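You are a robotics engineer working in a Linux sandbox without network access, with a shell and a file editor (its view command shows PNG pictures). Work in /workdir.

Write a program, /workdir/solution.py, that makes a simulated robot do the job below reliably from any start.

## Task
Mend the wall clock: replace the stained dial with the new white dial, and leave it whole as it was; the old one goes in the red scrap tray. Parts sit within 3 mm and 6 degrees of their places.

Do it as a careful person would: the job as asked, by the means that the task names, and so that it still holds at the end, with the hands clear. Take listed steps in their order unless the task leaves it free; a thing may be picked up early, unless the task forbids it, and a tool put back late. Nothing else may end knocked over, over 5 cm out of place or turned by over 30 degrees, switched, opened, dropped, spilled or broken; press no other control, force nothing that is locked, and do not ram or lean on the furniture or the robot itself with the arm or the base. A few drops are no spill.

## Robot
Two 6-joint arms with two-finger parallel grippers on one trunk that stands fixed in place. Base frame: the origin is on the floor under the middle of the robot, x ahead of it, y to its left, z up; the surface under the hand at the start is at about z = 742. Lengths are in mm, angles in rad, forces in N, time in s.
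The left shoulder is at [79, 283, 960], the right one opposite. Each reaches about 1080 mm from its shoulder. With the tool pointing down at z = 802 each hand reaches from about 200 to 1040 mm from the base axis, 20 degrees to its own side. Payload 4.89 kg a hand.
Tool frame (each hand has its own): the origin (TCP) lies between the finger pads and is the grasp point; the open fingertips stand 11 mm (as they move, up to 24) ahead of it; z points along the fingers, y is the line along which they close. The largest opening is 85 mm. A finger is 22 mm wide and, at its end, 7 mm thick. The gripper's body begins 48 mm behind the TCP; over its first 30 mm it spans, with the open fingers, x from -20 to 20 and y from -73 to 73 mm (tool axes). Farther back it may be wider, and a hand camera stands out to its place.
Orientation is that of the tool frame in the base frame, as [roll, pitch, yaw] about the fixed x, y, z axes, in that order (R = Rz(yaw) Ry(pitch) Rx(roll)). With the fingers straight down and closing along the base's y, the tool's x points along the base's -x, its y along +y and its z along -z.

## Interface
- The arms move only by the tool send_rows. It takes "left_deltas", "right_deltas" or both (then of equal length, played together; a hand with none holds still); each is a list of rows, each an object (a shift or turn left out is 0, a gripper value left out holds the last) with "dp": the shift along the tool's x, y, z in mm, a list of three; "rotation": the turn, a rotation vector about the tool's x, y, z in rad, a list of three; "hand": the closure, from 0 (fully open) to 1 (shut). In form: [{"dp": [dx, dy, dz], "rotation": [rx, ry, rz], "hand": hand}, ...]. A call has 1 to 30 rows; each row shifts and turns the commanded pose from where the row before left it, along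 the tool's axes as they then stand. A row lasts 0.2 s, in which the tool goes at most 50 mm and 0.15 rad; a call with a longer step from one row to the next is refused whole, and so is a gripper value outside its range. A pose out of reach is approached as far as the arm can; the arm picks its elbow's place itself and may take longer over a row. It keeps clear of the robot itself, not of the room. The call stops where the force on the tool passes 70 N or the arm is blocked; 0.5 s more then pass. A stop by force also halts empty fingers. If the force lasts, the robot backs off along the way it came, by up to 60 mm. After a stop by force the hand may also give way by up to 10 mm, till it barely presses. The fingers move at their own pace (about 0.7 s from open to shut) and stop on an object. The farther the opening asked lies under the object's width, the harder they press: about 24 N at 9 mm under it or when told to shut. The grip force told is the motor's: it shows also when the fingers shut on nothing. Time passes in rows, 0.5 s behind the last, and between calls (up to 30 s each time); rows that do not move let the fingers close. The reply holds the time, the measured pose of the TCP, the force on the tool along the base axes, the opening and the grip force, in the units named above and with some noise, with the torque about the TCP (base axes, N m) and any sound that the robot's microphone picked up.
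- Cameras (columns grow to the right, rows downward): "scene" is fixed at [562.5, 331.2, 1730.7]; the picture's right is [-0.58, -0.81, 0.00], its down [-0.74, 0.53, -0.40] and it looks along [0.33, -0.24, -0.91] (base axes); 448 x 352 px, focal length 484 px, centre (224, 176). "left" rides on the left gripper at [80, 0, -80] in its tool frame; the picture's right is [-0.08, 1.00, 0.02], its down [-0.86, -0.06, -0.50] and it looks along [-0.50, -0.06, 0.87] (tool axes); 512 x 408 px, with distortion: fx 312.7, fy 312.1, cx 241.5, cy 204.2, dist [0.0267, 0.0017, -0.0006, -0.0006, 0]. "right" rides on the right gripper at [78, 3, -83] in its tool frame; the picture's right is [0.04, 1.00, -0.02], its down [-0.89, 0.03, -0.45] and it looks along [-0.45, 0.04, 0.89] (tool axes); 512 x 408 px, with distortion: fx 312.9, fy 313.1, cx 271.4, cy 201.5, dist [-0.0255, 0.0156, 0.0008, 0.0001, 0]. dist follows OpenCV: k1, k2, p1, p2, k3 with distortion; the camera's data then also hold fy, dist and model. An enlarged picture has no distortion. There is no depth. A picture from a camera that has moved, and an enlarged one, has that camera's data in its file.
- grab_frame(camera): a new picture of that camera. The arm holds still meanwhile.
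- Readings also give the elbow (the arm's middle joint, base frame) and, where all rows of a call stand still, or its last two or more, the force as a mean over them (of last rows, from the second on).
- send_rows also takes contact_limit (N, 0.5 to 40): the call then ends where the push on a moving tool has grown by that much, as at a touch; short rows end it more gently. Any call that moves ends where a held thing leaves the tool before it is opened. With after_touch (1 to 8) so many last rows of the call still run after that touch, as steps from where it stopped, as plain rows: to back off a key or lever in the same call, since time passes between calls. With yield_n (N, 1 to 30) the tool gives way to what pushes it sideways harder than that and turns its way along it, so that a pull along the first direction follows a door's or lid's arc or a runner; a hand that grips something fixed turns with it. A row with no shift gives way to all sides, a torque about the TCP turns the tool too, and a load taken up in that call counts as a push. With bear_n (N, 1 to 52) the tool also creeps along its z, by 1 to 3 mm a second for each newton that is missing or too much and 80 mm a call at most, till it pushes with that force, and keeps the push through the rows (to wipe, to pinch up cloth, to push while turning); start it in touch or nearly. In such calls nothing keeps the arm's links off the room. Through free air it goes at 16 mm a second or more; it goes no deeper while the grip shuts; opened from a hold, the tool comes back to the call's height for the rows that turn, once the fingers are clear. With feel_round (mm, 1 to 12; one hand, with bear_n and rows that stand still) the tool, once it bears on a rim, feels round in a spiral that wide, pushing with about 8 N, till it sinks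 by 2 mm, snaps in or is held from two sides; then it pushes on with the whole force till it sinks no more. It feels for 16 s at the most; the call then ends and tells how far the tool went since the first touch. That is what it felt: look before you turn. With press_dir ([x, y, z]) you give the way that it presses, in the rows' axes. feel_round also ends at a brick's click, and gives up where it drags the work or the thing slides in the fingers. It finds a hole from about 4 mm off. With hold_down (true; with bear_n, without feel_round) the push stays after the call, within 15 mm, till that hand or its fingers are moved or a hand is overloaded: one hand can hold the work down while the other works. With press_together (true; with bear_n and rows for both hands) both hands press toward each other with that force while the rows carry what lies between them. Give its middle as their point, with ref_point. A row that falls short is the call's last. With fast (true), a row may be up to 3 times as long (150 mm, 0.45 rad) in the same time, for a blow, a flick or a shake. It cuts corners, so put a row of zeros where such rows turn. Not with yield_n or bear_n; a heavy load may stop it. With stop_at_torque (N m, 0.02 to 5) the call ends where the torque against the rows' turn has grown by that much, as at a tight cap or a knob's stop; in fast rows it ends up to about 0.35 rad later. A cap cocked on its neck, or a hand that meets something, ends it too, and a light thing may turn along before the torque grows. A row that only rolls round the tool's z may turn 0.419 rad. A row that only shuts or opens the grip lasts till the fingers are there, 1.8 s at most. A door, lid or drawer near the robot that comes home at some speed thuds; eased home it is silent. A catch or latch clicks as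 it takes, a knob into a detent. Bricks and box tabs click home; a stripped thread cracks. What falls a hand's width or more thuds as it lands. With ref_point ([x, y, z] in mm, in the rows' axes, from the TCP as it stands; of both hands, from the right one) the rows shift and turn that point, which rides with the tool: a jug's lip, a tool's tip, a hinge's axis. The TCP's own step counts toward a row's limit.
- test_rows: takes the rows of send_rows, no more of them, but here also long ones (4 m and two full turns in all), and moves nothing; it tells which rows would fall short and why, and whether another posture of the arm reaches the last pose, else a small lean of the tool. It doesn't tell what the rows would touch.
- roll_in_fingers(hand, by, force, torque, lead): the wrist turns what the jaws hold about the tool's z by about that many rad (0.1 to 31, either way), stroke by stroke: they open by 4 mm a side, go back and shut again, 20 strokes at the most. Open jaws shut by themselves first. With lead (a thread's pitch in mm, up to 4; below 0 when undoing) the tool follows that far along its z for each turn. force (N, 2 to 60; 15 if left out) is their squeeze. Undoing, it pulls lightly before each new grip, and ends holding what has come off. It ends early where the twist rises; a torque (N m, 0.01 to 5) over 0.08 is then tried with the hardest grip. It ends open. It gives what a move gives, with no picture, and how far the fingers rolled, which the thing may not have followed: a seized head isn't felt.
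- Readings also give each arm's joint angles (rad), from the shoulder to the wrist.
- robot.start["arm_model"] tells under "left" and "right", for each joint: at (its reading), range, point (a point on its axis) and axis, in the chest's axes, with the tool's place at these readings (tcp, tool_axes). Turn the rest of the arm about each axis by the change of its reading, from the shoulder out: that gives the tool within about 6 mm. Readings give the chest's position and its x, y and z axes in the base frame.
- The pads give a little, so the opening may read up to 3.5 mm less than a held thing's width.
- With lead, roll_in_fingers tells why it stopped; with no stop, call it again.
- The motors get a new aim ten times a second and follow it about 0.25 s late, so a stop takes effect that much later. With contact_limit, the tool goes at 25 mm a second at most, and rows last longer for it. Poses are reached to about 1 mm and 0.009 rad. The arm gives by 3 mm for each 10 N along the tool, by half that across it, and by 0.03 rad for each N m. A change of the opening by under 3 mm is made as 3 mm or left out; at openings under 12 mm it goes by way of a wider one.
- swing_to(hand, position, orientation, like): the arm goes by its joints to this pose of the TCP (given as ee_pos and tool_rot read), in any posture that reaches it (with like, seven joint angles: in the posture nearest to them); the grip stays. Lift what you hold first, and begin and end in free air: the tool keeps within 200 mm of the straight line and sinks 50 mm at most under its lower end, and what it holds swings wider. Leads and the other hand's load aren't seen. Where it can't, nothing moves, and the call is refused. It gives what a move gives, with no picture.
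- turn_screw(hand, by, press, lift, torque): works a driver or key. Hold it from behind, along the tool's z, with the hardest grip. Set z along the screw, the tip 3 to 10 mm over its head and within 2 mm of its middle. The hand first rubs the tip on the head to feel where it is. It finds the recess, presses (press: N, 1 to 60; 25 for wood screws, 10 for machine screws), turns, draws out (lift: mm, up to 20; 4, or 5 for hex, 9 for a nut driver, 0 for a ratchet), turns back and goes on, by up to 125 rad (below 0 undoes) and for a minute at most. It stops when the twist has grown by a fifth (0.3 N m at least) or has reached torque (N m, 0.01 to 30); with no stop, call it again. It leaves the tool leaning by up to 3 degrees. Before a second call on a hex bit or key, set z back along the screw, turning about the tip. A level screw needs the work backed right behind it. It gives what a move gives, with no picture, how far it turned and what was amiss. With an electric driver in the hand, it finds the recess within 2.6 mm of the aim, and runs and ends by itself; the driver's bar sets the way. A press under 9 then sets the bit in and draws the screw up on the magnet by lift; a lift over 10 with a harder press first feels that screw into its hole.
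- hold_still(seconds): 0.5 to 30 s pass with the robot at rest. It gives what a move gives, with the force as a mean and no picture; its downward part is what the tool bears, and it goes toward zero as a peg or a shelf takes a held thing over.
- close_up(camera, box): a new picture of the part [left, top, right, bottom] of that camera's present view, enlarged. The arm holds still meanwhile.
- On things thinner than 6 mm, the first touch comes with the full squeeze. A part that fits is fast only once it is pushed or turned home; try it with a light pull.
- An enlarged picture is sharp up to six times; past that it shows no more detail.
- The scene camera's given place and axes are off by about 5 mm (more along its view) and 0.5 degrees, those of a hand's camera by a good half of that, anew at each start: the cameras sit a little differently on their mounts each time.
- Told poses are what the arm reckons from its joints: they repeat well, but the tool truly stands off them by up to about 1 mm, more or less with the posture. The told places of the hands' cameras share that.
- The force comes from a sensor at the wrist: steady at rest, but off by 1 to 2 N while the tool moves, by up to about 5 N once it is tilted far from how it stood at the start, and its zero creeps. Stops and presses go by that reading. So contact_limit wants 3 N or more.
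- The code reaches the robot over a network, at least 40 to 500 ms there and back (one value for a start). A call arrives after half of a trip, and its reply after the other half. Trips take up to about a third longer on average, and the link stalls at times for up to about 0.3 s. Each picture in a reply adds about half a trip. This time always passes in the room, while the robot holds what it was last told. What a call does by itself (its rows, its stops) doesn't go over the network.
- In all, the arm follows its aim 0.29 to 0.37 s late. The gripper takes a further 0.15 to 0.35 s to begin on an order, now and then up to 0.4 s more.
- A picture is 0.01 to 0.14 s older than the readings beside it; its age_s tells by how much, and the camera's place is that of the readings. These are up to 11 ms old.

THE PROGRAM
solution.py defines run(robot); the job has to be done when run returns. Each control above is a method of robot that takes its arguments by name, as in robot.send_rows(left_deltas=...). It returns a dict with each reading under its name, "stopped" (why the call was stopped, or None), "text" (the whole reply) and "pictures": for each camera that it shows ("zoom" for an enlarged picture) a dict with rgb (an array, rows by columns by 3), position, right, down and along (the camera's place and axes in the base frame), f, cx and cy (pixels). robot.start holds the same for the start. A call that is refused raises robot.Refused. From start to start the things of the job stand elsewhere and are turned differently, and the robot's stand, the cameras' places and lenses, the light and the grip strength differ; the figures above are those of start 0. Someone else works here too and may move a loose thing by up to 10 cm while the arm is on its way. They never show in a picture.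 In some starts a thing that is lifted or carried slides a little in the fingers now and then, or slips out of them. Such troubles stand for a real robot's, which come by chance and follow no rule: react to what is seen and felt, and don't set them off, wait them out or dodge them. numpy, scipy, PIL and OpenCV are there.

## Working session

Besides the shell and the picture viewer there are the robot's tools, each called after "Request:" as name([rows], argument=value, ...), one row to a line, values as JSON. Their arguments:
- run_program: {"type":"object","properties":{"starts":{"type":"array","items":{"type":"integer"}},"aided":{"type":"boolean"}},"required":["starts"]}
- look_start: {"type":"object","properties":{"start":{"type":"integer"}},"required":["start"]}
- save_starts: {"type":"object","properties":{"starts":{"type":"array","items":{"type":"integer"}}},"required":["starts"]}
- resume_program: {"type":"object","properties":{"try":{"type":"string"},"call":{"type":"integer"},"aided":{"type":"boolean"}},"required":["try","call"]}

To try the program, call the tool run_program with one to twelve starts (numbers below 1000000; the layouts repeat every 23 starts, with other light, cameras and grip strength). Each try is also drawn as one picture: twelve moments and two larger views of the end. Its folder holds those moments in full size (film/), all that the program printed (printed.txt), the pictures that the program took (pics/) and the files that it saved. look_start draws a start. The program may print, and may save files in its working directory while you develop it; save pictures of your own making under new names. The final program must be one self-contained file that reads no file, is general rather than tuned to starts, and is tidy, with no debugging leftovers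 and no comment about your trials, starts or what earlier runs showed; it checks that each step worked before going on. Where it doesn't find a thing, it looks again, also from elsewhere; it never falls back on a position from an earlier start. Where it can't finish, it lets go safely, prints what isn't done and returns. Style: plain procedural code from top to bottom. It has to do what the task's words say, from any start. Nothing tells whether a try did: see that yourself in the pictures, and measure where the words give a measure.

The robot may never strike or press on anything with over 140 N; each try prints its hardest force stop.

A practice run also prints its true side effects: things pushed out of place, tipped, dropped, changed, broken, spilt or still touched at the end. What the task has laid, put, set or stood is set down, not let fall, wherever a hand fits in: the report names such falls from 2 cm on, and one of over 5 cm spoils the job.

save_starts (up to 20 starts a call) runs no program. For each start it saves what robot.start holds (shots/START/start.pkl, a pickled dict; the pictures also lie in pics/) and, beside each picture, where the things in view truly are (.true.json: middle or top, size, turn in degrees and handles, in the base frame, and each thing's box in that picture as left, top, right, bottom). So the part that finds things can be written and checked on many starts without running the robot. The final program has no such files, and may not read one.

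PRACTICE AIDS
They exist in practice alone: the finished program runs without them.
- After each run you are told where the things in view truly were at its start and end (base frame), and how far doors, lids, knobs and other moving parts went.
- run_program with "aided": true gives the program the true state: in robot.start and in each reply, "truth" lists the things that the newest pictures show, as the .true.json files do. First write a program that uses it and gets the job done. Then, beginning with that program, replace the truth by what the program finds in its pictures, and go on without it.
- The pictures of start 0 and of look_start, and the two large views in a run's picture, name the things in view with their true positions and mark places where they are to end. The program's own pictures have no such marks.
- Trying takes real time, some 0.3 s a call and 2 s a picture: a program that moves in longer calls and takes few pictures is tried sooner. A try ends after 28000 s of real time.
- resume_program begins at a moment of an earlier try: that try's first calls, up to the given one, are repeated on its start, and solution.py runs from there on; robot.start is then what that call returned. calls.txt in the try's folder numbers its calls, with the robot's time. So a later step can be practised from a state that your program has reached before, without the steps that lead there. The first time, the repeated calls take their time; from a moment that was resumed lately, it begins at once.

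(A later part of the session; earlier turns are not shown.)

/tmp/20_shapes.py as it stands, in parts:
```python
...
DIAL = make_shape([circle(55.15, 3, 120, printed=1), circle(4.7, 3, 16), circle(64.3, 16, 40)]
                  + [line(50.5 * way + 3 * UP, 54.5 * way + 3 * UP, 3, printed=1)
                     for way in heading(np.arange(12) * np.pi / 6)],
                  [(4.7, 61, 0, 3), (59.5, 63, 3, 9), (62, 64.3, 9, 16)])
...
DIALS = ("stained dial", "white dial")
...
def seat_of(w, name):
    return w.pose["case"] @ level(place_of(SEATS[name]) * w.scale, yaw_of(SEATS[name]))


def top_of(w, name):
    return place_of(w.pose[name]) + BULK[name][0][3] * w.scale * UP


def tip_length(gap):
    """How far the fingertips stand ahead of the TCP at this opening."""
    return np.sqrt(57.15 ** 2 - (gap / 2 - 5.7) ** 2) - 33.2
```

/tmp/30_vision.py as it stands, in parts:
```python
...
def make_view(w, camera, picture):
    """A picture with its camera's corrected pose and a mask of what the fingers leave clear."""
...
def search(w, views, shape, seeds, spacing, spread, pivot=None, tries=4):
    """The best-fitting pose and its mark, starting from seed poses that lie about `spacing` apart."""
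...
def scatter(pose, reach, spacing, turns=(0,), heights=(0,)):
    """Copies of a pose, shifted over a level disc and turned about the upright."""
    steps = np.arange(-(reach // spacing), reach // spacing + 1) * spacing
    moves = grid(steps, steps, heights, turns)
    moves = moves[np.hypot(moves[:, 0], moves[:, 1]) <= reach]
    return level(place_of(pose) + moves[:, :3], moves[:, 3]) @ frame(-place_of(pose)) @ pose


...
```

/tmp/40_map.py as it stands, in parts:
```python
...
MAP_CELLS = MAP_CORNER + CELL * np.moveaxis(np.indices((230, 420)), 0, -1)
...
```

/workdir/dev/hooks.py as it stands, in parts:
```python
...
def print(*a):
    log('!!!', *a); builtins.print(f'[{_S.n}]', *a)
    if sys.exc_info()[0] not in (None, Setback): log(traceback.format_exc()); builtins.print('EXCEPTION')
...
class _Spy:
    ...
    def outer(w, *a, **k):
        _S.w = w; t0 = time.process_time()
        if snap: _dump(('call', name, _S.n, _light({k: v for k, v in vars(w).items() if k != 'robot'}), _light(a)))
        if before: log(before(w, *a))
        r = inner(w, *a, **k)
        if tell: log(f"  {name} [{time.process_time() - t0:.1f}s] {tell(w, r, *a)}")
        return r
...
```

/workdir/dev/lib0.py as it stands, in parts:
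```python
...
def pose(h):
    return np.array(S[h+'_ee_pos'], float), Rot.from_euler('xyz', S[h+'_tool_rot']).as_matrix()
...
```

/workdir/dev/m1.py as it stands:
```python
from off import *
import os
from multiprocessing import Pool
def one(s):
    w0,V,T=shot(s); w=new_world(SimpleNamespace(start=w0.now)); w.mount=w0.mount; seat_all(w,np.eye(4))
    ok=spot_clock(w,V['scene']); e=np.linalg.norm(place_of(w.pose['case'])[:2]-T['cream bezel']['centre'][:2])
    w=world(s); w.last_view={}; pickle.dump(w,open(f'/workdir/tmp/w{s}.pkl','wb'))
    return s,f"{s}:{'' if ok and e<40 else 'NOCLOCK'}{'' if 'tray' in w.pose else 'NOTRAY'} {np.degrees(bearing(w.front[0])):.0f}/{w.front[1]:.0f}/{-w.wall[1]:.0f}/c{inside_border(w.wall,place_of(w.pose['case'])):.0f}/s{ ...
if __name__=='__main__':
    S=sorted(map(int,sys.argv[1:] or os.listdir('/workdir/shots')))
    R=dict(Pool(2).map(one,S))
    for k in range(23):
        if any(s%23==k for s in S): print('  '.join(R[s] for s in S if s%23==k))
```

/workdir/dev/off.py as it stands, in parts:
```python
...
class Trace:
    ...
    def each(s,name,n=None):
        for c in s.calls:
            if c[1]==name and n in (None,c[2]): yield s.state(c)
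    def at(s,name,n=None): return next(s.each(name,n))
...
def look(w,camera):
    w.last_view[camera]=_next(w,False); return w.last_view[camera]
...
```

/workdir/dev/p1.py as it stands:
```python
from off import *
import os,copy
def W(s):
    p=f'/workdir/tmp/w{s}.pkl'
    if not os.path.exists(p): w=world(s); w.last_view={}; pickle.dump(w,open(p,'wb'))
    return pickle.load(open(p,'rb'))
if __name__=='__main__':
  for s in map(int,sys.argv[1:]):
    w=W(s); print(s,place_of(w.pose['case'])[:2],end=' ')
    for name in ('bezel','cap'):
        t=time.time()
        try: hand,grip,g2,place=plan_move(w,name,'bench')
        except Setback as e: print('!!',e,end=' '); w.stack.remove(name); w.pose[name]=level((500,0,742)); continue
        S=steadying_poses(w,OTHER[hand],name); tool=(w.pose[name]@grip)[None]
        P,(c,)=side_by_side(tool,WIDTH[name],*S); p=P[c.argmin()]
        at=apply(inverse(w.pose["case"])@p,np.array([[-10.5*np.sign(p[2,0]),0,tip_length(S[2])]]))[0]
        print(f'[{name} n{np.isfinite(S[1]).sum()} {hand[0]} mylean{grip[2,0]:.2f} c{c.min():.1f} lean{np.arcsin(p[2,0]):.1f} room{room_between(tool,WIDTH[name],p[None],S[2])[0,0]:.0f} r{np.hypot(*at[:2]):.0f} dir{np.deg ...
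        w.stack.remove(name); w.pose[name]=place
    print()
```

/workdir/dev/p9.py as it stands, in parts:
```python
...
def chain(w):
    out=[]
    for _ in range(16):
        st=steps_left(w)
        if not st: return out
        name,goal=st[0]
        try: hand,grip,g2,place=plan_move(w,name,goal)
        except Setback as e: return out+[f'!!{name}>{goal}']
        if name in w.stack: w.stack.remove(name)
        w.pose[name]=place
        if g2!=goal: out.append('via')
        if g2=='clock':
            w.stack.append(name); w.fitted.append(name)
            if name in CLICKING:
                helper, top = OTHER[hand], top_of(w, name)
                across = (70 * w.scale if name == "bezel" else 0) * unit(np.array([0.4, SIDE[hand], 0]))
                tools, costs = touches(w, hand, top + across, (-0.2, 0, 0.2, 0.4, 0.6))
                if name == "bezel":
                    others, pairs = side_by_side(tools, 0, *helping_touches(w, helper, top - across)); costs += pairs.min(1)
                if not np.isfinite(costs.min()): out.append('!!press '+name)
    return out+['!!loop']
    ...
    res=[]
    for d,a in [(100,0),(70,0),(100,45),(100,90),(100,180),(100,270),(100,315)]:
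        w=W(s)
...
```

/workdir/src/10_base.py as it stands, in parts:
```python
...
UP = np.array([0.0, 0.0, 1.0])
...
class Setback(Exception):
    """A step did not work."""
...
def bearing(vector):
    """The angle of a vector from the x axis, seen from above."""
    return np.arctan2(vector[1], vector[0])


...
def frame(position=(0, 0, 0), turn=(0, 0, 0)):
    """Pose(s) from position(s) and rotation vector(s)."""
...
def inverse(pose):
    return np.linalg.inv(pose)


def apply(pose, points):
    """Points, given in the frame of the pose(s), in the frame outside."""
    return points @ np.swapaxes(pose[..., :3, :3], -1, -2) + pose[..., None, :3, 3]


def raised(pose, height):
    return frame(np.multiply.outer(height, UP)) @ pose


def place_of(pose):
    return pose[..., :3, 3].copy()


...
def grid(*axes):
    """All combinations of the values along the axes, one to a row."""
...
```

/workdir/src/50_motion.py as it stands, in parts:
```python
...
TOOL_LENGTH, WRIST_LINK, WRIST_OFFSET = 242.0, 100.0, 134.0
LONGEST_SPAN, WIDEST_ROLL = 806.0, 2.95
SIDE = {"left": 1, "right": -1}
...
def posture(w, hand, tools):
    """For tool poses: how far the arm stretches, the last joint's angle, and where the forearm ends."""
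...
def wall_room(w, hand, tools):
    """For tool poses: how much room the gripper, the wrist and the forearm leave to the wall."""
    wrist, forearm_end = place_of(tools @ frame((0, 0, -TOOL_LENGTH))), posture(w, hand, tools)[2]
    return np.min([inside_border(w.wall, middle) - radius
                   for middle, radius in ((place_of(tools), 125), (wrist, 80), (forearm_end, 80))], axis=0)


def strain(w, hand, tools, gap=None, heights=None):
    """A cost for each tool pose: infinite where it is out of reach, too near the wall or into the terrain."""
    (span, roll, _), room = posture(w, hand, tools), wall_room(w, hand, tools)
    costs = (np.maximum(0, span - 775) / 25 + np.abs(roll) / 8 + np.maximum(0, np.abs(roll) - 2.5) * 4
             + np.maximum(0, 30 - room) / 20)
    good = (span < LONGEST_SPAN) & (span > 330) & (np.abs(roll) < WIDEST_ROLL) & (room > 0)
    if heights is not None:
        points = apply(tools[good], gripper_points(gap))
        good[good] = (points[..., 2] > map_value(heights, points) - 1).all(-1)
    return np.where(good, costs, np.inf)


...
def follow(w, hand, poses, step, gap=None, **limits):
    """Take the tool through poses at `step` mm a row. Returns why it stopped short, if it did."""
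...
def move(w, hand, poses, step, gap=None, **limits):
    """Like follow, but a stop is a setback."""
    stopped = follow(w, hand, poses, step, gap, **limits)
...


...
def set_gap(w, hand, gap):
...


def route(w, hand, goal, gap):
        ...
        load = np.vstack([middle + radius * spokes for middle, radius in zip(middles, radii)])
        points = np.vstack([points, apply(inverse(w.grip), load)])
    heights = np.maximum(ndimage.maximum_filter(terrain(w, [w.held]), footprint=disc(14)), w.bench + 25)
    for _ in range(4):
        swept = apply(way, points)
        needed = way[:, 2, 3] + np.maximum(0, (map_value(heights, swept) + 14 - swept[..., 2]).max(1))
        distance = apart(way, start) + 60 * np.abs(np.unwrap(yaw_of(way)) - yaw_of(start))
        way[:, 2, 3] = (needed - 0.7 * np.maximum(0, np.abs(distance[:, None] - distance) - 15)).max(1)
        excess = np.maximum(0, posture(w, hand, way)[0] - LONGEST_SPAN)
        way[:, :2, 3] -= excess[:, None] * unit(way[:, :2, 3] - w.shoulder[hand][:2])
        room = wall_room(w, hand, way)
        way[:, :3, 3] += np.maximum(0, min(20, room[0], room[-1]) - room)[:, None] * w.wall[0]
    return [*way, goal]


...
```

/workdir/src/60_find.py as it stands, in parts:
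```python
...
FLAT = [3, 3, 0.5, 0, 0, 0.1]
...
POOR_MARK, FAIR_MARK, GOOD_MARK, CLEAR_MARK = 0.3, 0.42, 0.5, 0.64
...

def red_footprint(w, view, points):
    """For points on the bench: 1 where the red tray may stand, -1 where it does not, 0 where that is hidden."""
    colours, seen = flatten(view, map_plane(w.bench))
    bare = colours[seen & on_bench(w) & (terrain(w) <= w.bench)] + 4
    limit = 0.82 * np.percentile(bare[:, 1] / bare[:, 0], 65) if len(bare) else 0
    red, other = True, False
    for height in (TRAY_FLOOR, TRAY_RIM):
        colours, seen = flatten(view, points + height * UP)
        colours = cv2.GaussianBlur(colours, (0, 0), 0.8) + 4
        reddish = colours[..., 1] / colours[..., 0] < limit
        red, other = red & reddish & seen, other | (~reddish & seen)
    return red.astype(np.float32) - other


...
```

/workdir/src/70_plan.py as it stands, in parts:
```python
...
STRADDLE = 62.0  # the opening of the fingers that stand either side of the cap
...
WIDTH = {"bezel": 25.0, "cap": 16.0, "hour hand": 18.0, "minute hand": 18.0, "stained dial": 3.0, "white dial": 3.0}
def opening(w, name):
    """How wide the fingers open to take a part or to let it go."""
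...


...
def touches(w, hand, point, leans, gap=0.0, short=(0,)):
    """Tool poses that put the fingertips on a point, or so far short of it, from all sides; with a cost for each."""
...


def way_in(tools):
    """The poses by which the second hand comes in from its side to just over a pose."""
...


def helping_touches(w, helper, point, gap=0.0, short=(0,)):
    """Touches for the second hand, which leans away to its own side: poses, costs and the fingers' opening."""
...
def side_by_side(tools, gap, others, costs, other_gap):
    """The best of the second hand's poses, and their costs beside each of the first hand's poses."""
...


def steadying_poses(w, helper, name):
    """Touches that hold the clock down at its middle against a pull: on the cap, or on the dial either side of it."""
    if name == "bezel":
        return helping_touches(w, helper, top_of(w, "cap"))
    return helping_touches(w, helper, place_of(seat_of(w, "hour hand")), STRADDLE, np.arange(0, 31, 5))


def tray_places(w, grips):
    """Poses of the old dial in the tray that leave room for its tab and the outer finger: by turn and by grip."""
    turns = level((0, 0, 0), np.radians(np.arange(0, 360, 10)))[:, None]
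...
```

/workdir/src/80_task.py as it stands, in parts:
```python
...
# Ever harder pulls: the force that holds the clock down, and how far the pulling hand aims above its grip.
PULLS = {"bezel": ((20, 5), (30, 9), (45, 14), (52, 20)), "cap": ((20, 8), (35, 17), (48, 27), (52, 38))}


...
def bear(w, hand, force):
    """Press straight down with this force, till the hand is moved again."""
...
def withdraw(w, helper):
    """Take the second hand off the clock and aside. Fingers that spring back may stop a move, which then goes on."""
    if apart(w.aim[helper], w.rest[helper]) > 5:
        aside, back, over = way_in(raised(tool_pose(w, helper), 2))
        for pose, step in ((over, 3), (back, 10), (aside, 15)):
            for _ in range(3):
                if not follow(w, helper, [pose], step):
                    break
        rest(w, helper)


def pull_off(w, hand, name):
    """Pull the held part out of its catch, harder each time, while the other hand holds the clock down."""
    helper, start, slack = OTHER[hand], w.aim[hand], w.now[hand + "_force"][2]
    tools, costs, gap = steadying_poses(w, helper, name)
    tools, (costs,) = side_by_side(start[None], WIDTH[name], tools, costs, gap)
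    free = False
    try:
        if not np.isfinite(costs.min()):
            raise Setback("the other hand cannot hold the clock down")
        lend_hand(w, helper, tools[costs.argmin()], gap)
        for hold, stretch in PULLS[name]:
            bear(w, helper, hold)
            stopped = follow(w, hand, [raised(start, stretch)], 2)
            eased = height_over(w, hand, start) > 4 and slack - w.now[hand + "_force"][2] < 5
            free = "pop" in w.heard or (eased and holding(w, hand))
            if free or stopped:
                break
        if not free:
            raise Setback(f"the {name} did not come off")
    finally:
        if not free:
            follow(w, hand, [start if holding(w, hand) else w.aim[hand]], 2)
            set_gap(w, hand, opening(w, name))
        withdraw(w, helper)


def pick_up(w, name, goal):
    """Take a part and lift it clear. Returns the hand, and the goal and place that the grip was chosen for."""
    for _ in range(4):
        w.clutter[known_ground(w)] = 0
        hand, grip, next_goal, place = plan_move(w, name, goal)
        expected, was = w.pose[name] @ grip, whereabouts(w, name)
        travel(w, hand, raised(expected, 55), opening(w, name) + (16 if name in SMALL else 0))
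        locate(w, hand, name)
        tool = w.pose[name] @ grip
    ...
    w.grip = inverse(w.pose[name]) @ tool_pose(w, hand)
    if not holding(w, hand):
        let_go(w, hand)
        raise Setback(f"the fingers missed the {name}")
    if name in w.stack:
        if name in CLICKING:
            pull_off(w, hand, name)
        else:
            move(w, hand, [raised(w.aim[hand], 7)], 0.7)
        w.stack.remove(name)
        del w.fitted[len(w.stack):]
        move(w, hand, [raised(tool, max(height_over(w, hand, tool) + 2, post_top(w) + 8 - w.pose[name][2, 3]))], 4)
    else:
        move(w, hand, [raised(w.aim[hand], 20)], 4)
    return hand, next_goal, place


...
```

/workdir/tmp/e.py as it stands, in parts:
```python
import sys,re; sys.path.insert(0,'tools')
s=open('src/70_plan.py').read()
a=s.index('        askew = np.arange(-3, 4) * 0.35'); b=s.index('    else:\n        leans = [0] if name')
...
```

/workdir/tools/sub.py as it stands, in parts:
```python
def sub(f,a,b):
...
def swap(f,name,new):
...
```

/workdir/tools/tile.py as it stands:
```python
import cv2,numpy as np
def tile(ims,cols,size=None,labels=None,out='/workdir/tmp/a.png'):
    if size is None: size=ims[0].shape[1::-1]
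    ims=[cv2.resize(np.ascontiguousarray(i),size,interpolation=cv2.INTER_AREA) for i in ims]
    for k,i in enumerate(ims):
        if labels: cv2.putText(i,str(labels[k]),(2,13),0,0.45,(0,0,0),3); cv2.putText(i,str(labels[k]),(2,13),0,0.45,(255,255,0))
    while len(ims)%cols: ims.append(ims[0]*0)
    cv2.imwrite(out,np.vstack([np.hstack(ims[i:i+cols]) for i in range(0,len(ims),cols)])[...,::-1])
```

```bash
cd /workdir && sed -n 74,95p runs/027_start12/log.txt | grep -v "search \[" | cut -c1-230; cd dev; python3 - <<'E'
from off import *
t=Trace('027_start12'); real=wall_room
for w,h,n in t.each('pull_off'):
    w.ahead=0.0; w.clutter=np.zeros(MAP_CELLS.shape[:2])
    import off
    old=off.way_in; off.way_in=lambda t:[t]
    tools,costs,gap=steadying_poses(w,'left',n); tools,(costs,)=side_by_side(w.aim[h][None],WIDTH[n],tools,costs,gap); p=tools[costs.argmin()]
    off.way_in=old; a=way_in(p)[0]; b=a.copy(); b[:3,3]=[833.2,156.4,878.4]
    print(w.n,n,round(costs.min(),1),p[:3,2],place_of(a),wall_room(w,'left',a).round(),'at contact',wall_room(w,'left',b).round(),posture(w,'left',b)[2])
E
sed -i 's/unit(np.array(\[0.4, SIDE\[hand\], 0\]))/heading(w.ahead + 1.2 * SIDE[hand])/; s/for d,a in \[(100,0),/for d,a in [(0,0),(100,0),/' p9.py; cat > /tmp/x.sh <<'E'
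export OMP_NUM_THREADS=1 OPENBLAS_NUM_THREADS=1
python3 m1.py 0 1 2 3 4 5 6 7 8 9 10 11 12 13 14 15 16 17 18 19 20 21 22 38 84 49 63 44 | grep "^15\|^21\|^17\|^3:"
E
time sh /tmp/x.sh
```

```text
      #47 t=100 r 6r  p=[850.0, -14.8, 833.2] F=[0.4, 0.1, 0.6] gap=29.5/0  
      #48 t=101 r 2r  p=[849.0, -14.4, 833.5] F=[0.4, 0.0, 0.3] gap=29.5/0  
      #49 t=103 r 7r {'contact_limit': 5} p=[849.1, -13.6, 813.4] F=[-0.1, 0.2, 0.7] gap=29.5/0  
      #50 t=105 r 2r  p=[848.9, -13.6, 813.6] F=[-0.3, 0.1, 0.6] gap=15.6/25  
 -- pull_off
      #51 t=109 l 15r  p=[816.7, 106.6, 847.5] F=[0.4, -0.9, 1.4] gap=61.9/0  
      #52 t=115 l 26r {'contact_limit': 8} p=[845.1, 3.6, 789.9] F=[-0.3, -1.0, 1.3] gap=61.9/0  
      #53 t=116 l 2r {'contact_limit': 5} p=[845.1, 3.7, 789.9] F=[-0.9, -0.7, 1.3] gap=61.9/0  
      #54 t=118 l 2r  p=[845.0, 3.8, 789.8] F=[-0.4, -0.7, 0.5] gap=61.9/0  
      #55 t=119 l 2r  p=[844.3, 2.5, 790.8] F=[0.2, -1.1, 0.6] gap=61.9/0  
      #56 t=120 l 2r  p=[844.4, 2.6, 790.8] F=[-0.2, -1.1, 0.8] gap=61.9/0  
      #57 t=122 l 13r {'contact_limit': 4} p=[844.8, 3.9, 787.1] F=[0.2, -0.8, 1.7] gap=62.4/0 stopped in row 8 (left hand): the force on the tool changed by as much as was asked 
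      #58 t=127 l 12r {'bear_n': 20, 'hold_down': True} p=[844.9, 4.0, 786.7] F=[-1.6, -0.1, 20.9] gap=60.4/4  
      #59 t=129 r 6r  p=[849.1, -13.6, 817.0] F=[4.3, 0.6, -9.5] gap=15.6/25 otherF=[-1.7, 0.0, 21.4] [845.1, 4.0, 786.6]  
      #60 t=132 l 12r {'bear_n': 35, 'hold_down': True} p=[848.1, 2.1, 779.1] F=[6.2, -7.1, 30.9] gap=71.5/9 otherF=[4.1, 0.9, -8.1] [848.9, -13.6, 817.6]  
      #61 t=134 r 6r  p=[848.6, -13.9, 830.5] F=[0.4, 0.4, -0.2] gap=0.0/20 otherF=[4.6, -9.7, 31.8] [846.4, 0.6, 769.4] stopped in row 5 (right hand): the held thing left the tool 
      #62 t=136 r 2r  p=[848.8, -13.5, 829.6] F=[0.7, 0.6, 0.2] gap=0.0/20 otherF=[3.8, -9.8, 33.3] [846.1, 1.0, 767.2]  
      #63 t=138 r 2r  p=[849.4, -14.0, 830.5] F=[0.7, 0.5, 0.3] gap=30.0/0 otherF=[3.7, -9.4, 32.9] [846.1, 1.0, 767.2]  
      #64 t=139 l 4r  p=[845.2, 1.7, 767.3] F=[7.8, -6.0, 17.4] gap=88.3/2  
      #65 t=142 l 6r  p=[834.7, 33.0, 789.0] F=[-2.0, -2.7, 0.9] gap=61.6/0  
      #66 t=144 l 7r  p=[815.8, 105.6, 814.7] F=[0.4, -1.2, 0.5] gap=61.9/0  
      #67 t=148 l 15r  p=[433.1, 265.9, 1061.6] F=[0.2, -1.0, 0.1] gap=61.9/0  
23 bezel 1.9 [-0.   -0.78 -0.62] [848.38 112.54 878.23] -16.0 at contact -50.0 [ 723.57  471.83 1038.57]
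50 cap 3.6 [ 0.19 -0.69 -0.7 ] [816.8  107.06 846.21] 18.0 at contact -25.0 [ 683.61  452.78 1026.07]
75 cap 4.1 [-0.   -0.72 -0.7 ] [842.96 141.28 846.21] -25.0 at contact -36.0 [ 725.9   458.1  1052.86]
90 cap 4.7 [-0.2  -0.76 -0.62] [878.23 143.71 839.54] -50.0 at contact -54.0 [ 781.04  467.18 1066.35]
108 cap 3.6 [ 0.19 -0.69 -0.7 ] [811.04 131.79 846.21] -1.0 at contact -25.0 [ 683.61  452.78 1026.07]
3: 1/608/658/c534/s239  49: 1/611/541/c417/s122
15: 32/575/457/c495/s134  38: 32/579/539/c567/s212  84: 32/579/521/c549/s194
17: -11/579/597/c507/s173  63: -11/579/597/c507/s173
21: 10/578/535/c457/s131  44: 8/576/538/c439/s131
real	0m57.163s
user	1m35.163s
sys	0m4.565s
```

```bash
cd /workdir && python3 - <<'E'
import sys; sys.path.insert(0,'tools')
from sub import *
f='src/50_motion.py'
sub(f,'((place_of(tools), 125), (wrist, 80), (forearm_end, 80))','((place_of(tools), 120), (wrist, 65), (forearm_end, 65))')
sub(f,'np.maximum(0, 30 - room) / 20','np.maximum(0, 40 - room) / 20')
f='src/60_find.py'
sub(f,'''def red_footprint(''','''def dial_has_risen(w, view, height):
    """Whether this picture shows the clock's dial about so far up the post, level or not, rather than on its seat."""
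    seat, spread = w.pose[w.stack[0]], [0.7, 0.7, 1, 0.02, 0.02, 0]
    slants = np.arange(-0.24, 0.25, 0.04)
    seated, risen = (search(w, [view], DIAL, seeds, 2, spread, tries=1)
                     for seeds in (seat[None], seat @ frame(height * UP, grid(slants, slants, [0]))))
    return risen[1] > max(FAIR_MARK, seated[1]) and risen[0][2, 3] > seat[2, 3] + height / 2


def red_footprint(''')
f='src/80_task.py'
sub(f,'''PULLS = {"bezel": ((20, 5), (30, 9), (45, 14), (52, 20)), "cap": ((20, 8), (35, 17), (48, 27), (52, 38))}''',
'''PULLS = {"bezel": ((20, 5), (30, 9), (45, 14), (52, 20)),
         "cap": ((20, 8), (20, 14), (28, 18), (38, 23), (48, 29), (52, 38))}''')
sub(f,'''                if not follow(w, helper, [pose], step):
''','''                if "left the tool" not in (follow(w, helper, [pose], step) or ""):
''')
sub(f,'''    free = False
    try:''','''    # Open fingers give way under much more than their own grip force.
    hardest, free = max(20, w.now[hand + "_grasp_force"]) if gap else np.inf, False
    try:''')
sub(f,'bear(w, helper, hold)','bear(w, helper, min(hold, hardest))')
sub(f,'''def pick_up(''','''def ease_off(w, hand, name):
    """Lift the held part a little way up the post. A dial that comes along under it is put back and pressed free."""
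    start = w.aim[hand]
    move(w, hand, [raised(start, 12)], 0.7)
    if w.stack[1:] == [name] and w.stack[0] in DIALS and dial_has_risen(w, look(w, hand), 11):
        follow(w, hand, [start], 1, contact_limit=4)
        set_gap(w, hand, opening(w, name))
        follow(w, hand, [raised(start, -12)], 0.5, contact_limit=4 + 2 * w.setbacks)
        move(w, hand, [raised(start, 50)], 7)
        raise Setback(f"the dial came up with the {name}")


def pick_up(''')
sub(f,'''            move(w, hand, [raised(w.aim[hand], 7)], 0.7)
''','''            ease_off(w, hand, name)
''')
E
ls runs/030_start14/pics | tail -26 | tr '\n' ' '; cat runs/030_start14/pics/$(ls runs/030_start14/pics | grep 'right.json' | tail -1) | tr -d ' \n' | cut -c1-500
```

```text
157_right.json 157_right.png 160_right.json 160_right.png 162_right.json 162_right.png 166_right.json 166_right.png 169_right.json 169_right.png 174_right.json 174_right.png 176_right.json 176_right.png 179_right.json 179_right.png 182_right.json 182_right.png 187_right.json 187_right.png 189_right.json 189_right.png 191_right.json 191_right.png {"position":[788.5,73.0,935.5],"right":[0.9974,-0.0124,-0.0713],"down":[0.0192,-0.9044,0.4262],"along":[-0.0699,-0.4264,-0.9018],"f":319.1,"cx":261.1,"cy":206.6,"fy":320.1,"dist":[-0.0159,0.0156,-0.0005,0.0003,0],"model":"radial","age_s":0.02}
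```

```bash
cd /workdir/dev && cat > c1.py <<'E'
from p1 import *
from PIL import Image
w=W(14)
def view(f,gap):
    d=json.load(open(f)); d['rgb']=np.array(Image.open(f[:-4]+'png').convert('RGB')); w.now=dict(w.now,right_finger_gap=gap); return make_view(w,'right',d)
for run,n,cases in (('029',12,{1:(7,32,0),2:(20,32,0),5:(7,18,0),6:(20,18,0),9:(7,18,0),10:(20,18,0)}),('030',12,{1:(7,18,1),2:(20,18,1),5:(7,18,1),6:(18,18,1),9:(7,18,1)}),('031',8,{2:(7,17,0),3:(14,17,0),7:(14,17,0)})):
    F=sorted(f for f in glob.glob(f'/workdir/runs/{run}_start14/pics/*_right.json'))[-n:]
    v=view(F[0],32 if run=='029' else 18)
    w.pose['stained dial'],m=search(w,[v],DIAL,scatter(seat_of(w,'stained dial'),6,2),2,FLAT[:2]+[0,0,0,0.02]); print(run,'seat mark',round(m,2))
    for i,(h,gap,truth) in cases.items():
        v=view(F[i],gap); seat=w.pose['stained dial']; sl=np.arange(-0.24,0.25,0.04); sp=[0.7,0.7,1,0.02,0.02,0]
        a,b=(search(w,[v],DIAL,s,2,sp,tries=1) for s in (seat[None],seat@frame(h*UP,grid(sl,sl,[0]))))
        print('  ',h,'true',truth,dial_has_risen(w,v,h),round(a[1],2),round(b[1],2),round(b[0][2,3]-seat[2,3],1))
E
python3 c1.py; export OMP_NUM_THREADS=1 OPENBLAS_NUM_THREADS=1; (python3 p9.py 15 19 16 17 > /tmp/a.txt &  python3 p9.py 12 0 18 38 > /tmp/b.txt; wait); cat /tmp/a.txt /tmp/b.txt
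```

```text
029 seat mark 0.58
   7 true 0 False 0.65 0.53 8.9
   20 true 0 False 0.64 0.24 20.7
   7 true 0 False 0.63 0.51 7.8
   20 true 0 False 0.67 0.35 19.9
   7 true 0 False 0.65 0.56 7.6
   20 true 0 False 0.68 0.29 19.5
030 seat mark 0.59
   7 true 1 True 0.42 0.61 7.2
   20 true 1 True 0.19 0.61 20.6
   7 true 1 True 0.46 0.61 7.1
   18 true 1 True 0.32 0.59 18.6
   7 true 1 True 0.43 0.62 6.8
031 seat mark 0.59
   7 true 0 False 0.63 0.49 8.8
   14 true 0 False 0.67 0.49 10.2
   14 true 0 False 0.69 0.46 10.5
15 [632. 354.] left 0@0:ok 100@0:ok 70@0:ok 100@45:ok 100@90:ok 100@180:ok 100@270:x 100@315:x
19 [ 763. -406.] right 0@0:!!bezel>bench 100@0:x 70@0:x 100@45:x 100@90:x 100@180:ok 100@270:!!bezel>bench 100@315:x
16 [ 770. -218.] right 0@0:ok 100@0:x 70@0:x 100@45:x 100@90:ok 100@180:ok 100@270:x 100@315:ok
17 [854. -76.] right 0@0:ok 100@0:x 70@0:x 100@45:ok 100@90:ok 100@180:ok 100@270:x 100@315:ok
12 [849. -13.] right 0@0:ok 100@0:!!bezel>bench 70@0:ok 100@45:x 100@90:x 100@180:ok 100@270:x 100@315:ok
0 [854.  44.] left 0@0:ok 100@0:x 70@0:ok 100@45:x 100@90:x 100@180:ok 100@270:x 100@315:x
18 [852. -39.] right 0@0:ok 100@0:x 70@0:x 100@45:x 100@90:ok 100@180:ok 100@270:x 100@315:ok
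38 [632. 354.] left 0@0:ok 100@0:ok 70@0:ok 100@45:ok 100@90:ok 100@180:x 100@270:x 100@315:x
```

```bash
cd /workdir/dev && python3 - <<'E'
from p1 import *
w=W(19); print(w.shoulder,w.scale,w.bench); print(w.now['arm_model']['left'])
for name,point,gap in (('bezel',top_of(w,'cap'),0),('cap',place_of(seat_of(w,'hour hand')),62)):
    for lean in (0.8,0.9,1.0,1.1,1.2,1.3):
        tools,costs=touches(w,'left',point,[lean,-lean],gap)
        span,roll,fe=posture(w,'left',raised(tools,3)); k=np.argsort(span)[:2]
        print(name,lean,span[k].round(),roll[k].round(2),fe[k[0]].round(),costs[k],wall_room(w,'left',tools[k]).round())
E
```

```text
{'left': array([ 60.2, 420. , 960.1]), 'right': array([  60.2, -420. ,  960.1])} 1.0728303532490187 738.0
{'at': [0.51644, 0.38572, 0.0, 1.23534, 1.62176, 1.57045, 0.51679], 'range': [[-2.96706, 2.96706], [-1.65806, 1.95477], [0.0, 0.0], [0.03491, 2.86234], [-1.15192, 4.76475], [-2.96706, 2.96706], [-3.05433, 3.05433]], 'point': [[60.0, 420.0, 0.0], [-8.1, 300.0, 0.0], [-8.1, 300.0, 0.0], [195.6, 334.9, 393.8], [536.0, 141.6, 374.0], [473.3, 31.2, 374.0], [560.3, -18.3, 274.1]], 'axis': [[0.0, 0.0, -1.0], [0.4938, 0.8696, 0.0], [0.0, 0.0, 0.0], [0.4938, 0.8696, 0.0], [-0.4938, -0.8696, 0.0], [0.8696, -0.4938, 0.0006], [-0.0004, 0.0007, 1.0]], 'slides': [False, False, False, False, False, False, False], 'tcp': [560.4, -18.4, 132.0], 'tool_axes': [[-1.0, -0.0003, -0.0004], [-0.0003, 1.0, -0.0007], [0.0004, -0.0007, -1.0]]}
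bezel 0.8 [823. 823.] [-3.11  0.04] [ 671. -130.  938.] [inf inf] [225. 225.]
bezel 0.9 [813. 813.] [ 0.03 -3.11] [ 664. -122.  912.] [inf inf] [223. 223.]
bezel 1.0 [807. 807.] [-3.11  0.03] [ 658. -116.  885.] [inf inf] [221. 221.]
bezel 1.1 [804. 804.] [-3.12  0.03] [ 654. -112.  858.] [ inf 3.59] [219. 219.]
bezel 1.2 [805. 805.] [ 0.02 -3.12] [ 653. -110.  830.] [4.1 inf] [218. 218.]
bezel 1.3 [810. 810.] [ 0.02 -3.13] [ 653. -109.  802.] [inf inf] [217. 217.]
cap 0.8 [829. 829.] [ 0.04 -3.11] [ 674. -133.  896.] [inf inf] [226. 226.]
cap 0.9 [821. 821.] [ 0.03 -3.11] [ 667. -125.  870.] [inf inf] [224. 224.]
cap 1.0 [816. 816.] [ 0.03 -3.11] [ 662. -119.  844.] [inf inf] [222. 222.]
cap 1.1 [815. 815.] [ 0.03 -3.12] [ 658. -115.  817.] [inf inf] [220. 220.]
cap 1.2 [818. 818.] [-3.12  0.02] [ 657. -113.  789.] [inf inf] [219. 219.]
cap 1.3 [824. 824.] [ 0.02 -3.13] [ 657. -113.  762.] [inf inf] [219. 219.]
```

```bash
cd /workdir && python3 - <<'E'
import sys; sys.path.insert(0,'tools')
from sub import *
swap('src/70_plan.py','steadying_poses','''
def steadying_poses(w, helper, name):
    """Touches that hold the clock down near its middle against a pull: on the cap, or on the dial beside it."""
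    on_dial, short = place_of(seat_of(w, "hour hand")), np.arange(0, 46, 5)
    if name == "cap":
        return helping_touches(w, helper, on_dial, STRADDLE, short)
    tools, costs, _ = zip(helping_touches(w, helper, top_of(w, "cap")), helping_touches(w, helper, on_dial, 0, short))
    return np.vstack(tools), np.hstack(costs), 0.0
''')
E
cd dev; export OMP_NUM_THREADS=1 OPENBLAS_NUM_THREADS=1; (python3 p1.py 19 42 65 15 16 17 18 12 14 0 1 2 22 13 > /tmp/a.txt &  python3 p9.py 19 12 > /tmp/b.txt; wait); cat /tmp/a.txt /tmp/b.txt
```

```text
19 [ 763. -406.] !! no grip takes the bezel to the bench [cap n14 r mylean0.30 c6.8 lean-0.9 room15 r20 dir-60 span802 0.9s] 
42 [ 763. -406.] 19 [ 763. -406.] right 0@0:!!bezel>bench 100@0:x 70@0:x 100@45:x 100@90:x 100@180:ok 100@270:!!bezel>bench 100@315:x
12 [849. -13.] right 0@0:ok 100@0:!!bezel>bench 70@0:ok 100@45:x 100@90:x 100@180:ok 100@270:x 100@315:okTraceback (most recent call last):
  File "/workdir/dev/p1.py", line 12, in <module>
    try: hand,grip,g2,place=plan_move(w,name,'bench')
                            ~~~~~~~~~^^^^^^^^^^^^^^^^
  File "/workdir/src/70_plan.py", line 170, in plan_move
    taking[w.main] += side_by_side(tools, WIDTH[name], *steadying_poses(w, OTHER[w.main], name))[1].min(1)
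                                                        ~~~~~~~~~~~~~~~^^^^^^^^^^^^^^^^^^^^^^^^
  File "/workdir/src/70_plan.py", line 122, in steadying_poses
    tools, costs, _ = zip(helping_touches(w, helper, top_of(w, "cap")), helping_touches(w, helper, on_dial, 0, short))
                          ~~~~~~~~~~~~~~~^^^^^^^^^^^^^^^^^^^^^^^^^^^^^
  File "/workdir/src/70_plan.py", line 102, in helping_touches
    costs += 4 + 4 * SIDE[helper] * unit(tools[:, :3, 2] * [1, 1, 0]) @ heading(w.ahead + np.pi / 2)
                                                                                ^^^^^^^
AttributeError: 'types.SimpleNamespace' object has no attribute 'ahead'. Did you mean: 'heard'?
```

```bash
cd /workdir/dev && find ../tmp -name 'w*.pkl' ! -newer m1.py -delete; python3 - <<'E'
from p1 import *
import off,os
for f in glob.glob('../tmp/w*.pkl'):
    if not hasattr(pickle.load(open(f,'rb')),'ahead'): os.remove(f)
w=W(19); off.LONGEST_SPAN=900
for tag,point,short in (('cap',top_of(w,'cap'),(0,)),('dial',place_of(seat_of(w,'hour hand')),np.arange(0,46,5))):
    tools,costs,_=helping_touches(w,'left',point,0,short); ok=np.isfinite(costs); tools,costs=tools[ok],costs[ok]
    span,roll,fe=posture(w,'left',raised(tools,3))
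    for k in np.argsort(span)[:6]:
        p=tools[k]; at=apply(inverse(w.pose["case"])@p,np.array([[-10.5*np.sign(p[2,0]),0,tip_length(0)]]))[0]
        print(tag,'span',span[k].round(1),'roll',roll[k].round(2),'lean',np.arcsin(p[2,0]).round(2),'dir',np.degrees(bearing(p[:3,2])).round(),'r',np.hypot(*at[:2]).round(),'cost',costs[k].round(1),'fe',fe[k].round())
P=np.array(w.now['arm_model']['left']['point']); print(np.linalg.norm(np.diff(P,axis=0),axis=1))
ax=np.array(w.now['arm_model']['left']['axis'][1]); d=np.diff(P,axis=0); print(np.linalg.norm(d-np.outer(d@ax,ax),axis=1),d@ax)
E
```

```text
cap span 807.2 roll -2.93 lean 1.0 dir -60.0 r 0.0 cost 7.2 fe [692. -77. 887.]
cap span 812.8 roll 0.03 lean -0.9 dir -45.0 r 0.0 cost 6.0 fe [ 664. -122.  912.]
cap span 813.3 roll -2.9 lean 0.9 dir -60.0 r 0.0 cost 7.0 fe [695. -86. 914.]
cap span 813.3 roll 0.24 lean -0.9 dir -60.0 r 0.0 cost 5.1 fe [695. -86. 914.]
cap span 820.3 roll -2.77 lean 1.1 dir -75.0 r 0.0 cost 6.7 fe [733. -40. 864.]
cap span 821.0 roll -2.72 lean 1.0 dir -75.0 r 0.0 cost 6.1 fe [731. -49. 893.]
dial span 811.4 roll 0.04 lean -0.6 dir -45.0 r 40.0 cost 18.0 fe [ 663. -123.  947.]
dial span 812.6 roll 0.31 lean -0.6 dir -60.0 r 40.0 cost 17.2 fe [691. -92. 950.]
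dial span 812.6 roll -2.84 lean 0.6 dir -60.0 r 40.0 cost 18.8 fe [691. -92. 950.]
dial span 816.5 roll 0.04 lean -0.6 dir -45.0 r 35.0 cost 13.9 fe [ 667. -126.  947.]
dial span 817.5 roll -2.84 lean 0.6 dir -60.0 r 35.0 cost 14.7 fe [694. -96. 950.]
dial span 817.5 roll 0.3 lean -0.6 dir -60.0 r 35.0 cost 13.1 fe [694. -96. 950.]
[137.98   0.   444.74 391.96 126.96 141.42]
[  0.04   0.   425.03 391.96   0.01 141.42] [-137.98    0.    130.94   -0.   -126.97   -0.08]
```

```bash
cd /workdir && python3 - <<'E'
import sys; sys.path.insert(0,'tools')
from sub import *
swap('src/70_plan.py','steadying_poses','''
def steadying_poses(w, helper, name):
    """Touches that hold the clock down at its middle against a pull: on the cap, or on the dial either side of it."""
    if name == "bezel":
        return helping_touches(w, helper, top_of(w, "cap"))
    return helping_touches(w, helper, place_of(seat_of(w, "hour hand")), STRADDLE, np.arange(0, 31, 5))
''')
f='src/50_motion.py'
sub(f,'= 806.0, 2.95','= 813.0, 2.95')
sub(f,'''    costs = (np.maximum(0, span - 775) / 25 + np.abs(roll) / 8 + np.maximum(0, np.abs(roll) - 2.5) * 4
             + np.maximum(0, 40 - room) / 20)''','''    costs = (np.maximum(0, span - 775) / 25 + np.maximum(0, span - 804) + np.maximum(0, 40 - room) / 20
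             + np.abs(roll) / 8 + np.maximum(0, np.abs(roll) - 2.5) * 4)''')
sub(f,'posture(w, hand, way)[0] - LONGEST_SPAN)','posture(w, hand, way)[0] - LONGEST_SPAN + 6)')
E
cd dev; export OMP_NUM_THREADS=1 OPENBLAS_NUM_THREADS=1; (python3 p1.py 19 42 15 16 17 18 12 0 1 > /tmp/a.txt &  python3 p9.py 19 12 > /tmp/b.txt; wait); cat /tmp/a.txt /tmp/b.txt; cd ..; ./build.sh
```

```text
19 [ 763. -406.] [bezel n2 r mylean0.00 c10.4 lean1.0 room16 r0 dir-60 span807 0.6s] [cap n21 r mylean0.30 c7.6 lean-0.9 room14 r20 dir-45 span801 0.8s] 
42 [ 763. -406.] [bezel n2 r mylean0.00 c10.5 lean1.0 room16 r0 dir-60 span808 0.5s] [cap n21 r mylean0.30 c7.6 lean-0.9 room14 r20 dir-45 span801 0.8s] 
15 [632. 354.] [bezel n89 l mylean0.00 c1.9 lean-0.9 room17 r0 dir105 span749 0.5s] [cap n396 l mylean0.00 c4.3 lean-0.9 room9 r15 dir105 span745 0.7s] 
16 [ 770. -218.] [bezel n86 r mylean0.00 c1.4 lean-0.7 room16 r0 dir-90 span750 0.5s] [cap n389 r mylean0.00 c4.3 lean-0.9 room8 r10 dir-90 span731 0.8s] 
17 [854. -76.] [bezel n94 r mylean0.00 c1.9 lean-0.9 room16 r0 dir-90 span739 0.5s] [cap n357 r mylean0.00 c4.6 lean-0.9 room9 r15 dir-90 span736 0.8s] 
18 [852. -39.] [bezel n95 r mylean0.00 c1.8 lean-0.8 room16 r0 dir-90 span730 0.5s] [cap n412 r mylean-0.15 c3.4 lean-0.8 room9 r10 dir-90 span727 0.8s] 
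12 [849. -13.] [bezel n102 r mylean0.00 c1.9 lean-0.9 room16 r0 dir-90 span713 0.5s] [cap n363 r mylean-0.15 c3.7 lean-0.8 room8 r10 dir-75 span679 0.7s] 
0 [854.  44.] [bezel n98 l mylean0.00 c1.5 lean-0.8 room16 r0 dir90 span734 0.5s] [cap n292 l mylean-0.15 c4.6 lean-0.9 room8 r15 dir75 span685 0.8s] 
1 [890. 165.] [bezel n56 l mylean0.00 c2.2 lean-0.9 room17 r0 dir75 span778 0.5s] [cap n162 l mylean-0.15 c4.5 lean-0.9 room14 r20 dir75 span769 0.7s] 
19 [ 763. -406.] right 0@0:ok 100@0:x 70@0:x 100@45:x 100@90:x 100@180:ok 100@270:!!bezel>bench 100@315:x
12 [849. -13.] right 0@0:ok 100@0:ok 70@0:ok 100@45:x 100@90:x 100@180:ok 100@270:x 100@315:ok
```

Request:
run_program(starts=[19,15,42,38,12,21], aided=true)

```text
start 19: the program ran to its end; ended at 497 s after 272 calls; force stops 0; side effects: none; picture: runs/033_start19/film.png
truly, at the start (base frame, mm): clock case middle [775.0, -415.0, 772.0], turned -127.0 degrees; white dial middle [485.0, -578.0, 746.0], turned -31.0 degrees; hour hand middle [754.0, -417.0, 781.0], turned 143.0 degrees; minute hand middle [782.0, -420.0, 791.0], turned -127.0 degrees; brass hand cap middle [763.0, -406.0, 805.0], turned -127.0 degrees; cream bezel middle [763.0, -406.0, 783.0], turned -127.0 degrees; stained dial middle [767.0, -408.0, 781.0], turned -127.0 degrees; scrap top [895.0, -211.0, 742.0], turned -105.0 degrees; fern stamp middle [418.0, -778.0, 750.0], turned 11.0 degrees; dark wax puck middle [368.0, -924.0, 752.0], turned -100.0 degrees
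truly, at the end (base frame, mm): clock case middle [777.0, -416.0, 772.0], turned -128.0 degrees; white dial middle [767.0, -409.0, 781.0], turned -128.0 degrees; hour hand middle [755.0, -418.0, 781.0], turned 143.0 degrees; minute hand middle [784.0, -421.0, 791.0], turned -127.0 degrees; brass hand cap middle [764.0, -406.0, 805.0], turned -128.0 degrees; cream bezel middle [764.0, -406.0, 783.0], turned -127.0 degrees; stained dial middle [901.0, -204.0, 750.0], turned -146.0 degrees; scrap top [895.0, -211.0, 742.0], turned -105.0 degrees
[270] The clock is mended and the stained dial lies in the tray.

start 15: the program ran to its end; ended at 565 s after 276 calls; force stops 0; side effects: none; picture: runs/033_start15/film.png
truly, at the start (base frame, mm): clock case middle [642.0, 364.0, 772.0], turned -46.0 degrees; white dial middle [573.0, 659.0, 748.0], turned 99.0 degrees; hour hand middle [641.0, 344.0, 780.0], turned -136.0 degrees; minute hand middle [648.0, 369.0, 790.0], turned -46.0 degrees; brass hand cap middle [632.0, 354.0, 803.0], turned -46.0 degrees; cream bezel middle [632.0, 354.0, 782.0], turned -46.0 degrees; stained dial middle [635.0, 357.0, 780.0], turned -46.0 degrees; scrap top [789.0, 138.0, 744.0], turned -76.0 degrees; green paint sample middle [797.0, -15.0, 759.0], turned -3.0 degrees; red scrap tray middle [789.0, 138.0, 753.0], turned -76.0 degrees; blue paint sample middle [855.0, -88.0, 759.0], turned -112.0 degrees; fern stamp middle [889.0, 0.0, 753.0], turned 67.0 degrees
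truly, at the end (base frame, mm): clock case middle [642.0, 364.0, 772.0], turned -46.0 degrees; white dial middle [635.0, 357.0, 780.0], turned -46.0 degrees; hour hand middle [641.0, 344.0, 780.0], turned -136.0 degrees; minute hand middle [648.0, 370.0, 790.0], turned -45.0 degrees; brass hand cap middle [632.0, 354.0, 803.0], turned -48.0 degrees; cream bezel middle [632.0, 354.0, 782.0], turned -47.0 degrees; stained dial middle [790.0, 148.0, 752.0], turned -56.0 degrees; scrap top [789.0, 138.0, 744.0], turned -76.0 degrees
[274] The clock is mended and the stained dial lies in the tray.

start 42: the program ran to its end; ended at 546 s after 278 calls; force stops 0; side effects: none; picture: runs/033_start42/film.png
truly, at the start (base frame, mm): clock case middle [738.0, -391.0, 769.0], turned -128.0 degrees; white dial middle [526.0, -622.0, 746.0], turned -37.0 degrees; hour hand middle [718.0, -392.0, 778.0], turned 142.0 degrees; minute hand middle [744.0, -396.0, 788.0], turned -128.0 degrees; brass hand cap middle [727.0, -382.0, 801.0], turned -128.0 degrees; cream bezel middle [727.0, -382.0, 780.0], turned -128.0 degrees; stained dial middle [730.0, -385.0, 778.0], turned -128.0 degrees; scrap top [892.0, -191.0, 742.0], turned -96.0 degrees; green paint sample middle [305.0, -737.0, 758.0], turned -85.0 degrees; fern stamp middle [418.0, -778.0, 750.0], turned 11.0 degrees
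truly, at the end (base frame, mm): clock case middle [738.0, -391.0, 769.0], turned -128.0 degrees; white dial middle [730.0, -384.0, 778.0], turned -128.0 degrees; hour hand middle [719.0, -392.0, 778.0], turned 142.0 degrees; minute hand middle [744.0, -395.0, 788.0], turned -127.0 degrees; brass hand cap middle [727.0, -381.0, 802.0], turned -129.0 degrees; cream bezel middle [727.0, -382.0, 780.0], turned -128.0 degrees; stained dial middle [891.0, -202.0, 750.0], turned -116.0 degrees; scrap top [892.0, -191.0, 742.0], turned -96.0 degrees
[276] The clock is mended and the stained dial lies in the tray.

start 38: the program ran to its end; ended at 568 s after 260 calls; force stops 0; side effects: none; picture: runs/033_start38/film.png
truly, at the start (base frame, mm): clock case middle [642.0, 364.0, 772.0], turned -46.0 degrees; white dial middle [573.0, 659.0, 748.0], turned 99.0 degrees; hour hand middle [641.0, 344.0, 780.0], turned -136.0 degrees; minute hand middle [648.0, 369.0, 790.0], turned -46.0 degrees; brass hand cap middle [632.0, 354.0, 803.0], turned -46.0 degrees; cream bezel middle [632.0, 354.0, 782.0], turned -46.0 degrees; stained dial middle [635.0, 357.0, 780.0], turned -46.0 degrees; scrap top [789.0, 138.0, 744.0], turned -76.0 degrees
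truly, at the end (base frame, mm): clock case middle [640.0, 366.0, 772.0], turned -45.0 degrees; white dial middle [573.0, 659.0, 748.0], turned 99.0 degrees; hour hand middle [639.0, 346.0, 780.0], turned -132.0 degrees; minute hand middle [646.0, 371.0, 790.0], turned -44.0 degrees; brass hand cap middle [630.0, 355.0, 803.0], turned -54.0 degrees; cream bezel middle [853.0, 379.0, 756.0], turned -40.0 degrees; stained dial middle [633.0, 359.0, 780.0], turned -45.0 degrees; scrap top [789.0, 138.0, 744.0], turned -76.0 degrees
[42] Setback: stopped in row 10 (left hand): the held thing left the tool; the commanded pose is now the measured one
[99] Setback: the cap did not come off
[126] Setback: the cap did not come off
[150] Setback: the cap did not come off
[175] Setback: the cap did not come off
[200] Setback: the cap did not come off
[232] Setback: the cap did not come off
[258] Setback: the cap did not come off
[258] Stopped: there were too many setbacks. Not done: cap to the bench, minute hand to the bench, hour hand to the bench, stained dial to the tray, white dial to the clock, hour hand to the clock, minute hand to the clock, cap to the clock, bezel to the clock.

start 12: the program ran to its end; ended at 572 s after 280 calls; force stops 0; side effects: none; picture: runs/033_start12/film.png
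truly, at the start (base frame, mm): clock case middle [862.0, -17.0, 763.0], turned -109.0 degrees; white dial middle [812.0, -266.0, 740.0], turned 77.0 degrees; hour hand middle [844.0, -25.0, 771.0], turned 161.0 degrees; minute hand middle [870.0, -20.0, 781.0], turned -109.0 degrees; brass hand cap middle [849.0, -13.0, 794.0], turned -109.0 degrees; cream bezel middle [849.0, -13.0, 773.0], turned -109.0 degrees; stained dial middle [853.0, -14.0, 771.0], turned -109.0 degrees; scrap top [972.0, 237.0, 736.0], turned -69.0 degrees; fern stamp middle [720.0, -493.0, 743.0], turned 7.0 degrees
truly, at the end (base frame, mm): clock case middle [862.0, -17.0, 763.0], turned -109.0 degrees; white dial middle [853.0, -14.0, 771.0], turned -109.0 degrees; hour hand middle [845.0, -25.0, 771.0], turned 161.0 degrees; minute hand middle [869.0, -19.0, 781.0], turned -109.0 degrees; brass hand cap middle [849.0, -13.0, 794.0], turned -103.0 degrees; cream bezel middle [849.0, -13.0, 773.0], turned -108.0 degrees; stained dial middle [980.0, 239.0, 744.0], turned -101.0 degrees; scrap top [972.0, 237.0, 736.0], turned -69.0 degrees
[278] The clock is mended and the stained dial lies in the tray.

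start 21: the program ran to its end; ended at 616 s after 265 calls; force stops 0; side effects: none; picture: runs/033_start21/film.png
truly, at the start (base frame, mm): clock case middle [831.0, 223.0, 771.0], turned -73.0 degrees; white dial middle [913.0, -20.0, 749.0], turned -155.0 degrees; hour hand middle [821.0, 207.0, 779.0], turned -163.0 degrees; minute hand middle [838.0, 225.0, 789.0], turned -73.0 degrees; brass hand cap middle [818.0, 219.0, 801.0], turned -73.0 degrees; cream bezel middle [818.0, 219.0, 781.0], turned -73.0 degrees; stained dial middle [822.0, 220.0, 779.0], turned -73.0 degrees; scrap top [795.0, 463.0, 746.0], turned -55.0 degrees; green paint sample middle [702.0, -216.0, 762.0], turned -106.0 degrees; fern stamp middle [793.0, -147.0, 754.0], turned 16.0 degrees; blue paint sample middle [703.0, -317.0, 762.0], turned -44.0 degrees; dark wax puck middle [798.0, -297.0, 756.0], turned -76.0 degrees; red scrap tray middle [795.0, 463.0, 754.0], turned -55.0 degrees; pink knob pack middle [953.0, -255.0, 760.0], turned -103.0 degrees
truly, at the end (base frame, mm): clock case middle [829.0, 224.0, 771.0], turned -72.0 degrees; white dial middle [819.0, 221.0, 779.0], turned -72.0 degrees; hour hand middle [820.0, 208.0, 779.0], turned -162.0 degrees; minute hand middle [836.0, 227.0, 789.0], turned -71.0 degrees; brass hand cap middle [816.0, 220.0, 801.0], turned -72.0 degrees; cream bezel middle [816.0, 220.0, 781.0], turned -73.0 degrees; stained dial middle [790.0, 473.0, 753.0], turned -55.0 degrees; scrap top [795.0, 463.0, 746.0], turned -55.0 degrees
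[263] The clock is mended and the stained dial lies in the tray.
```

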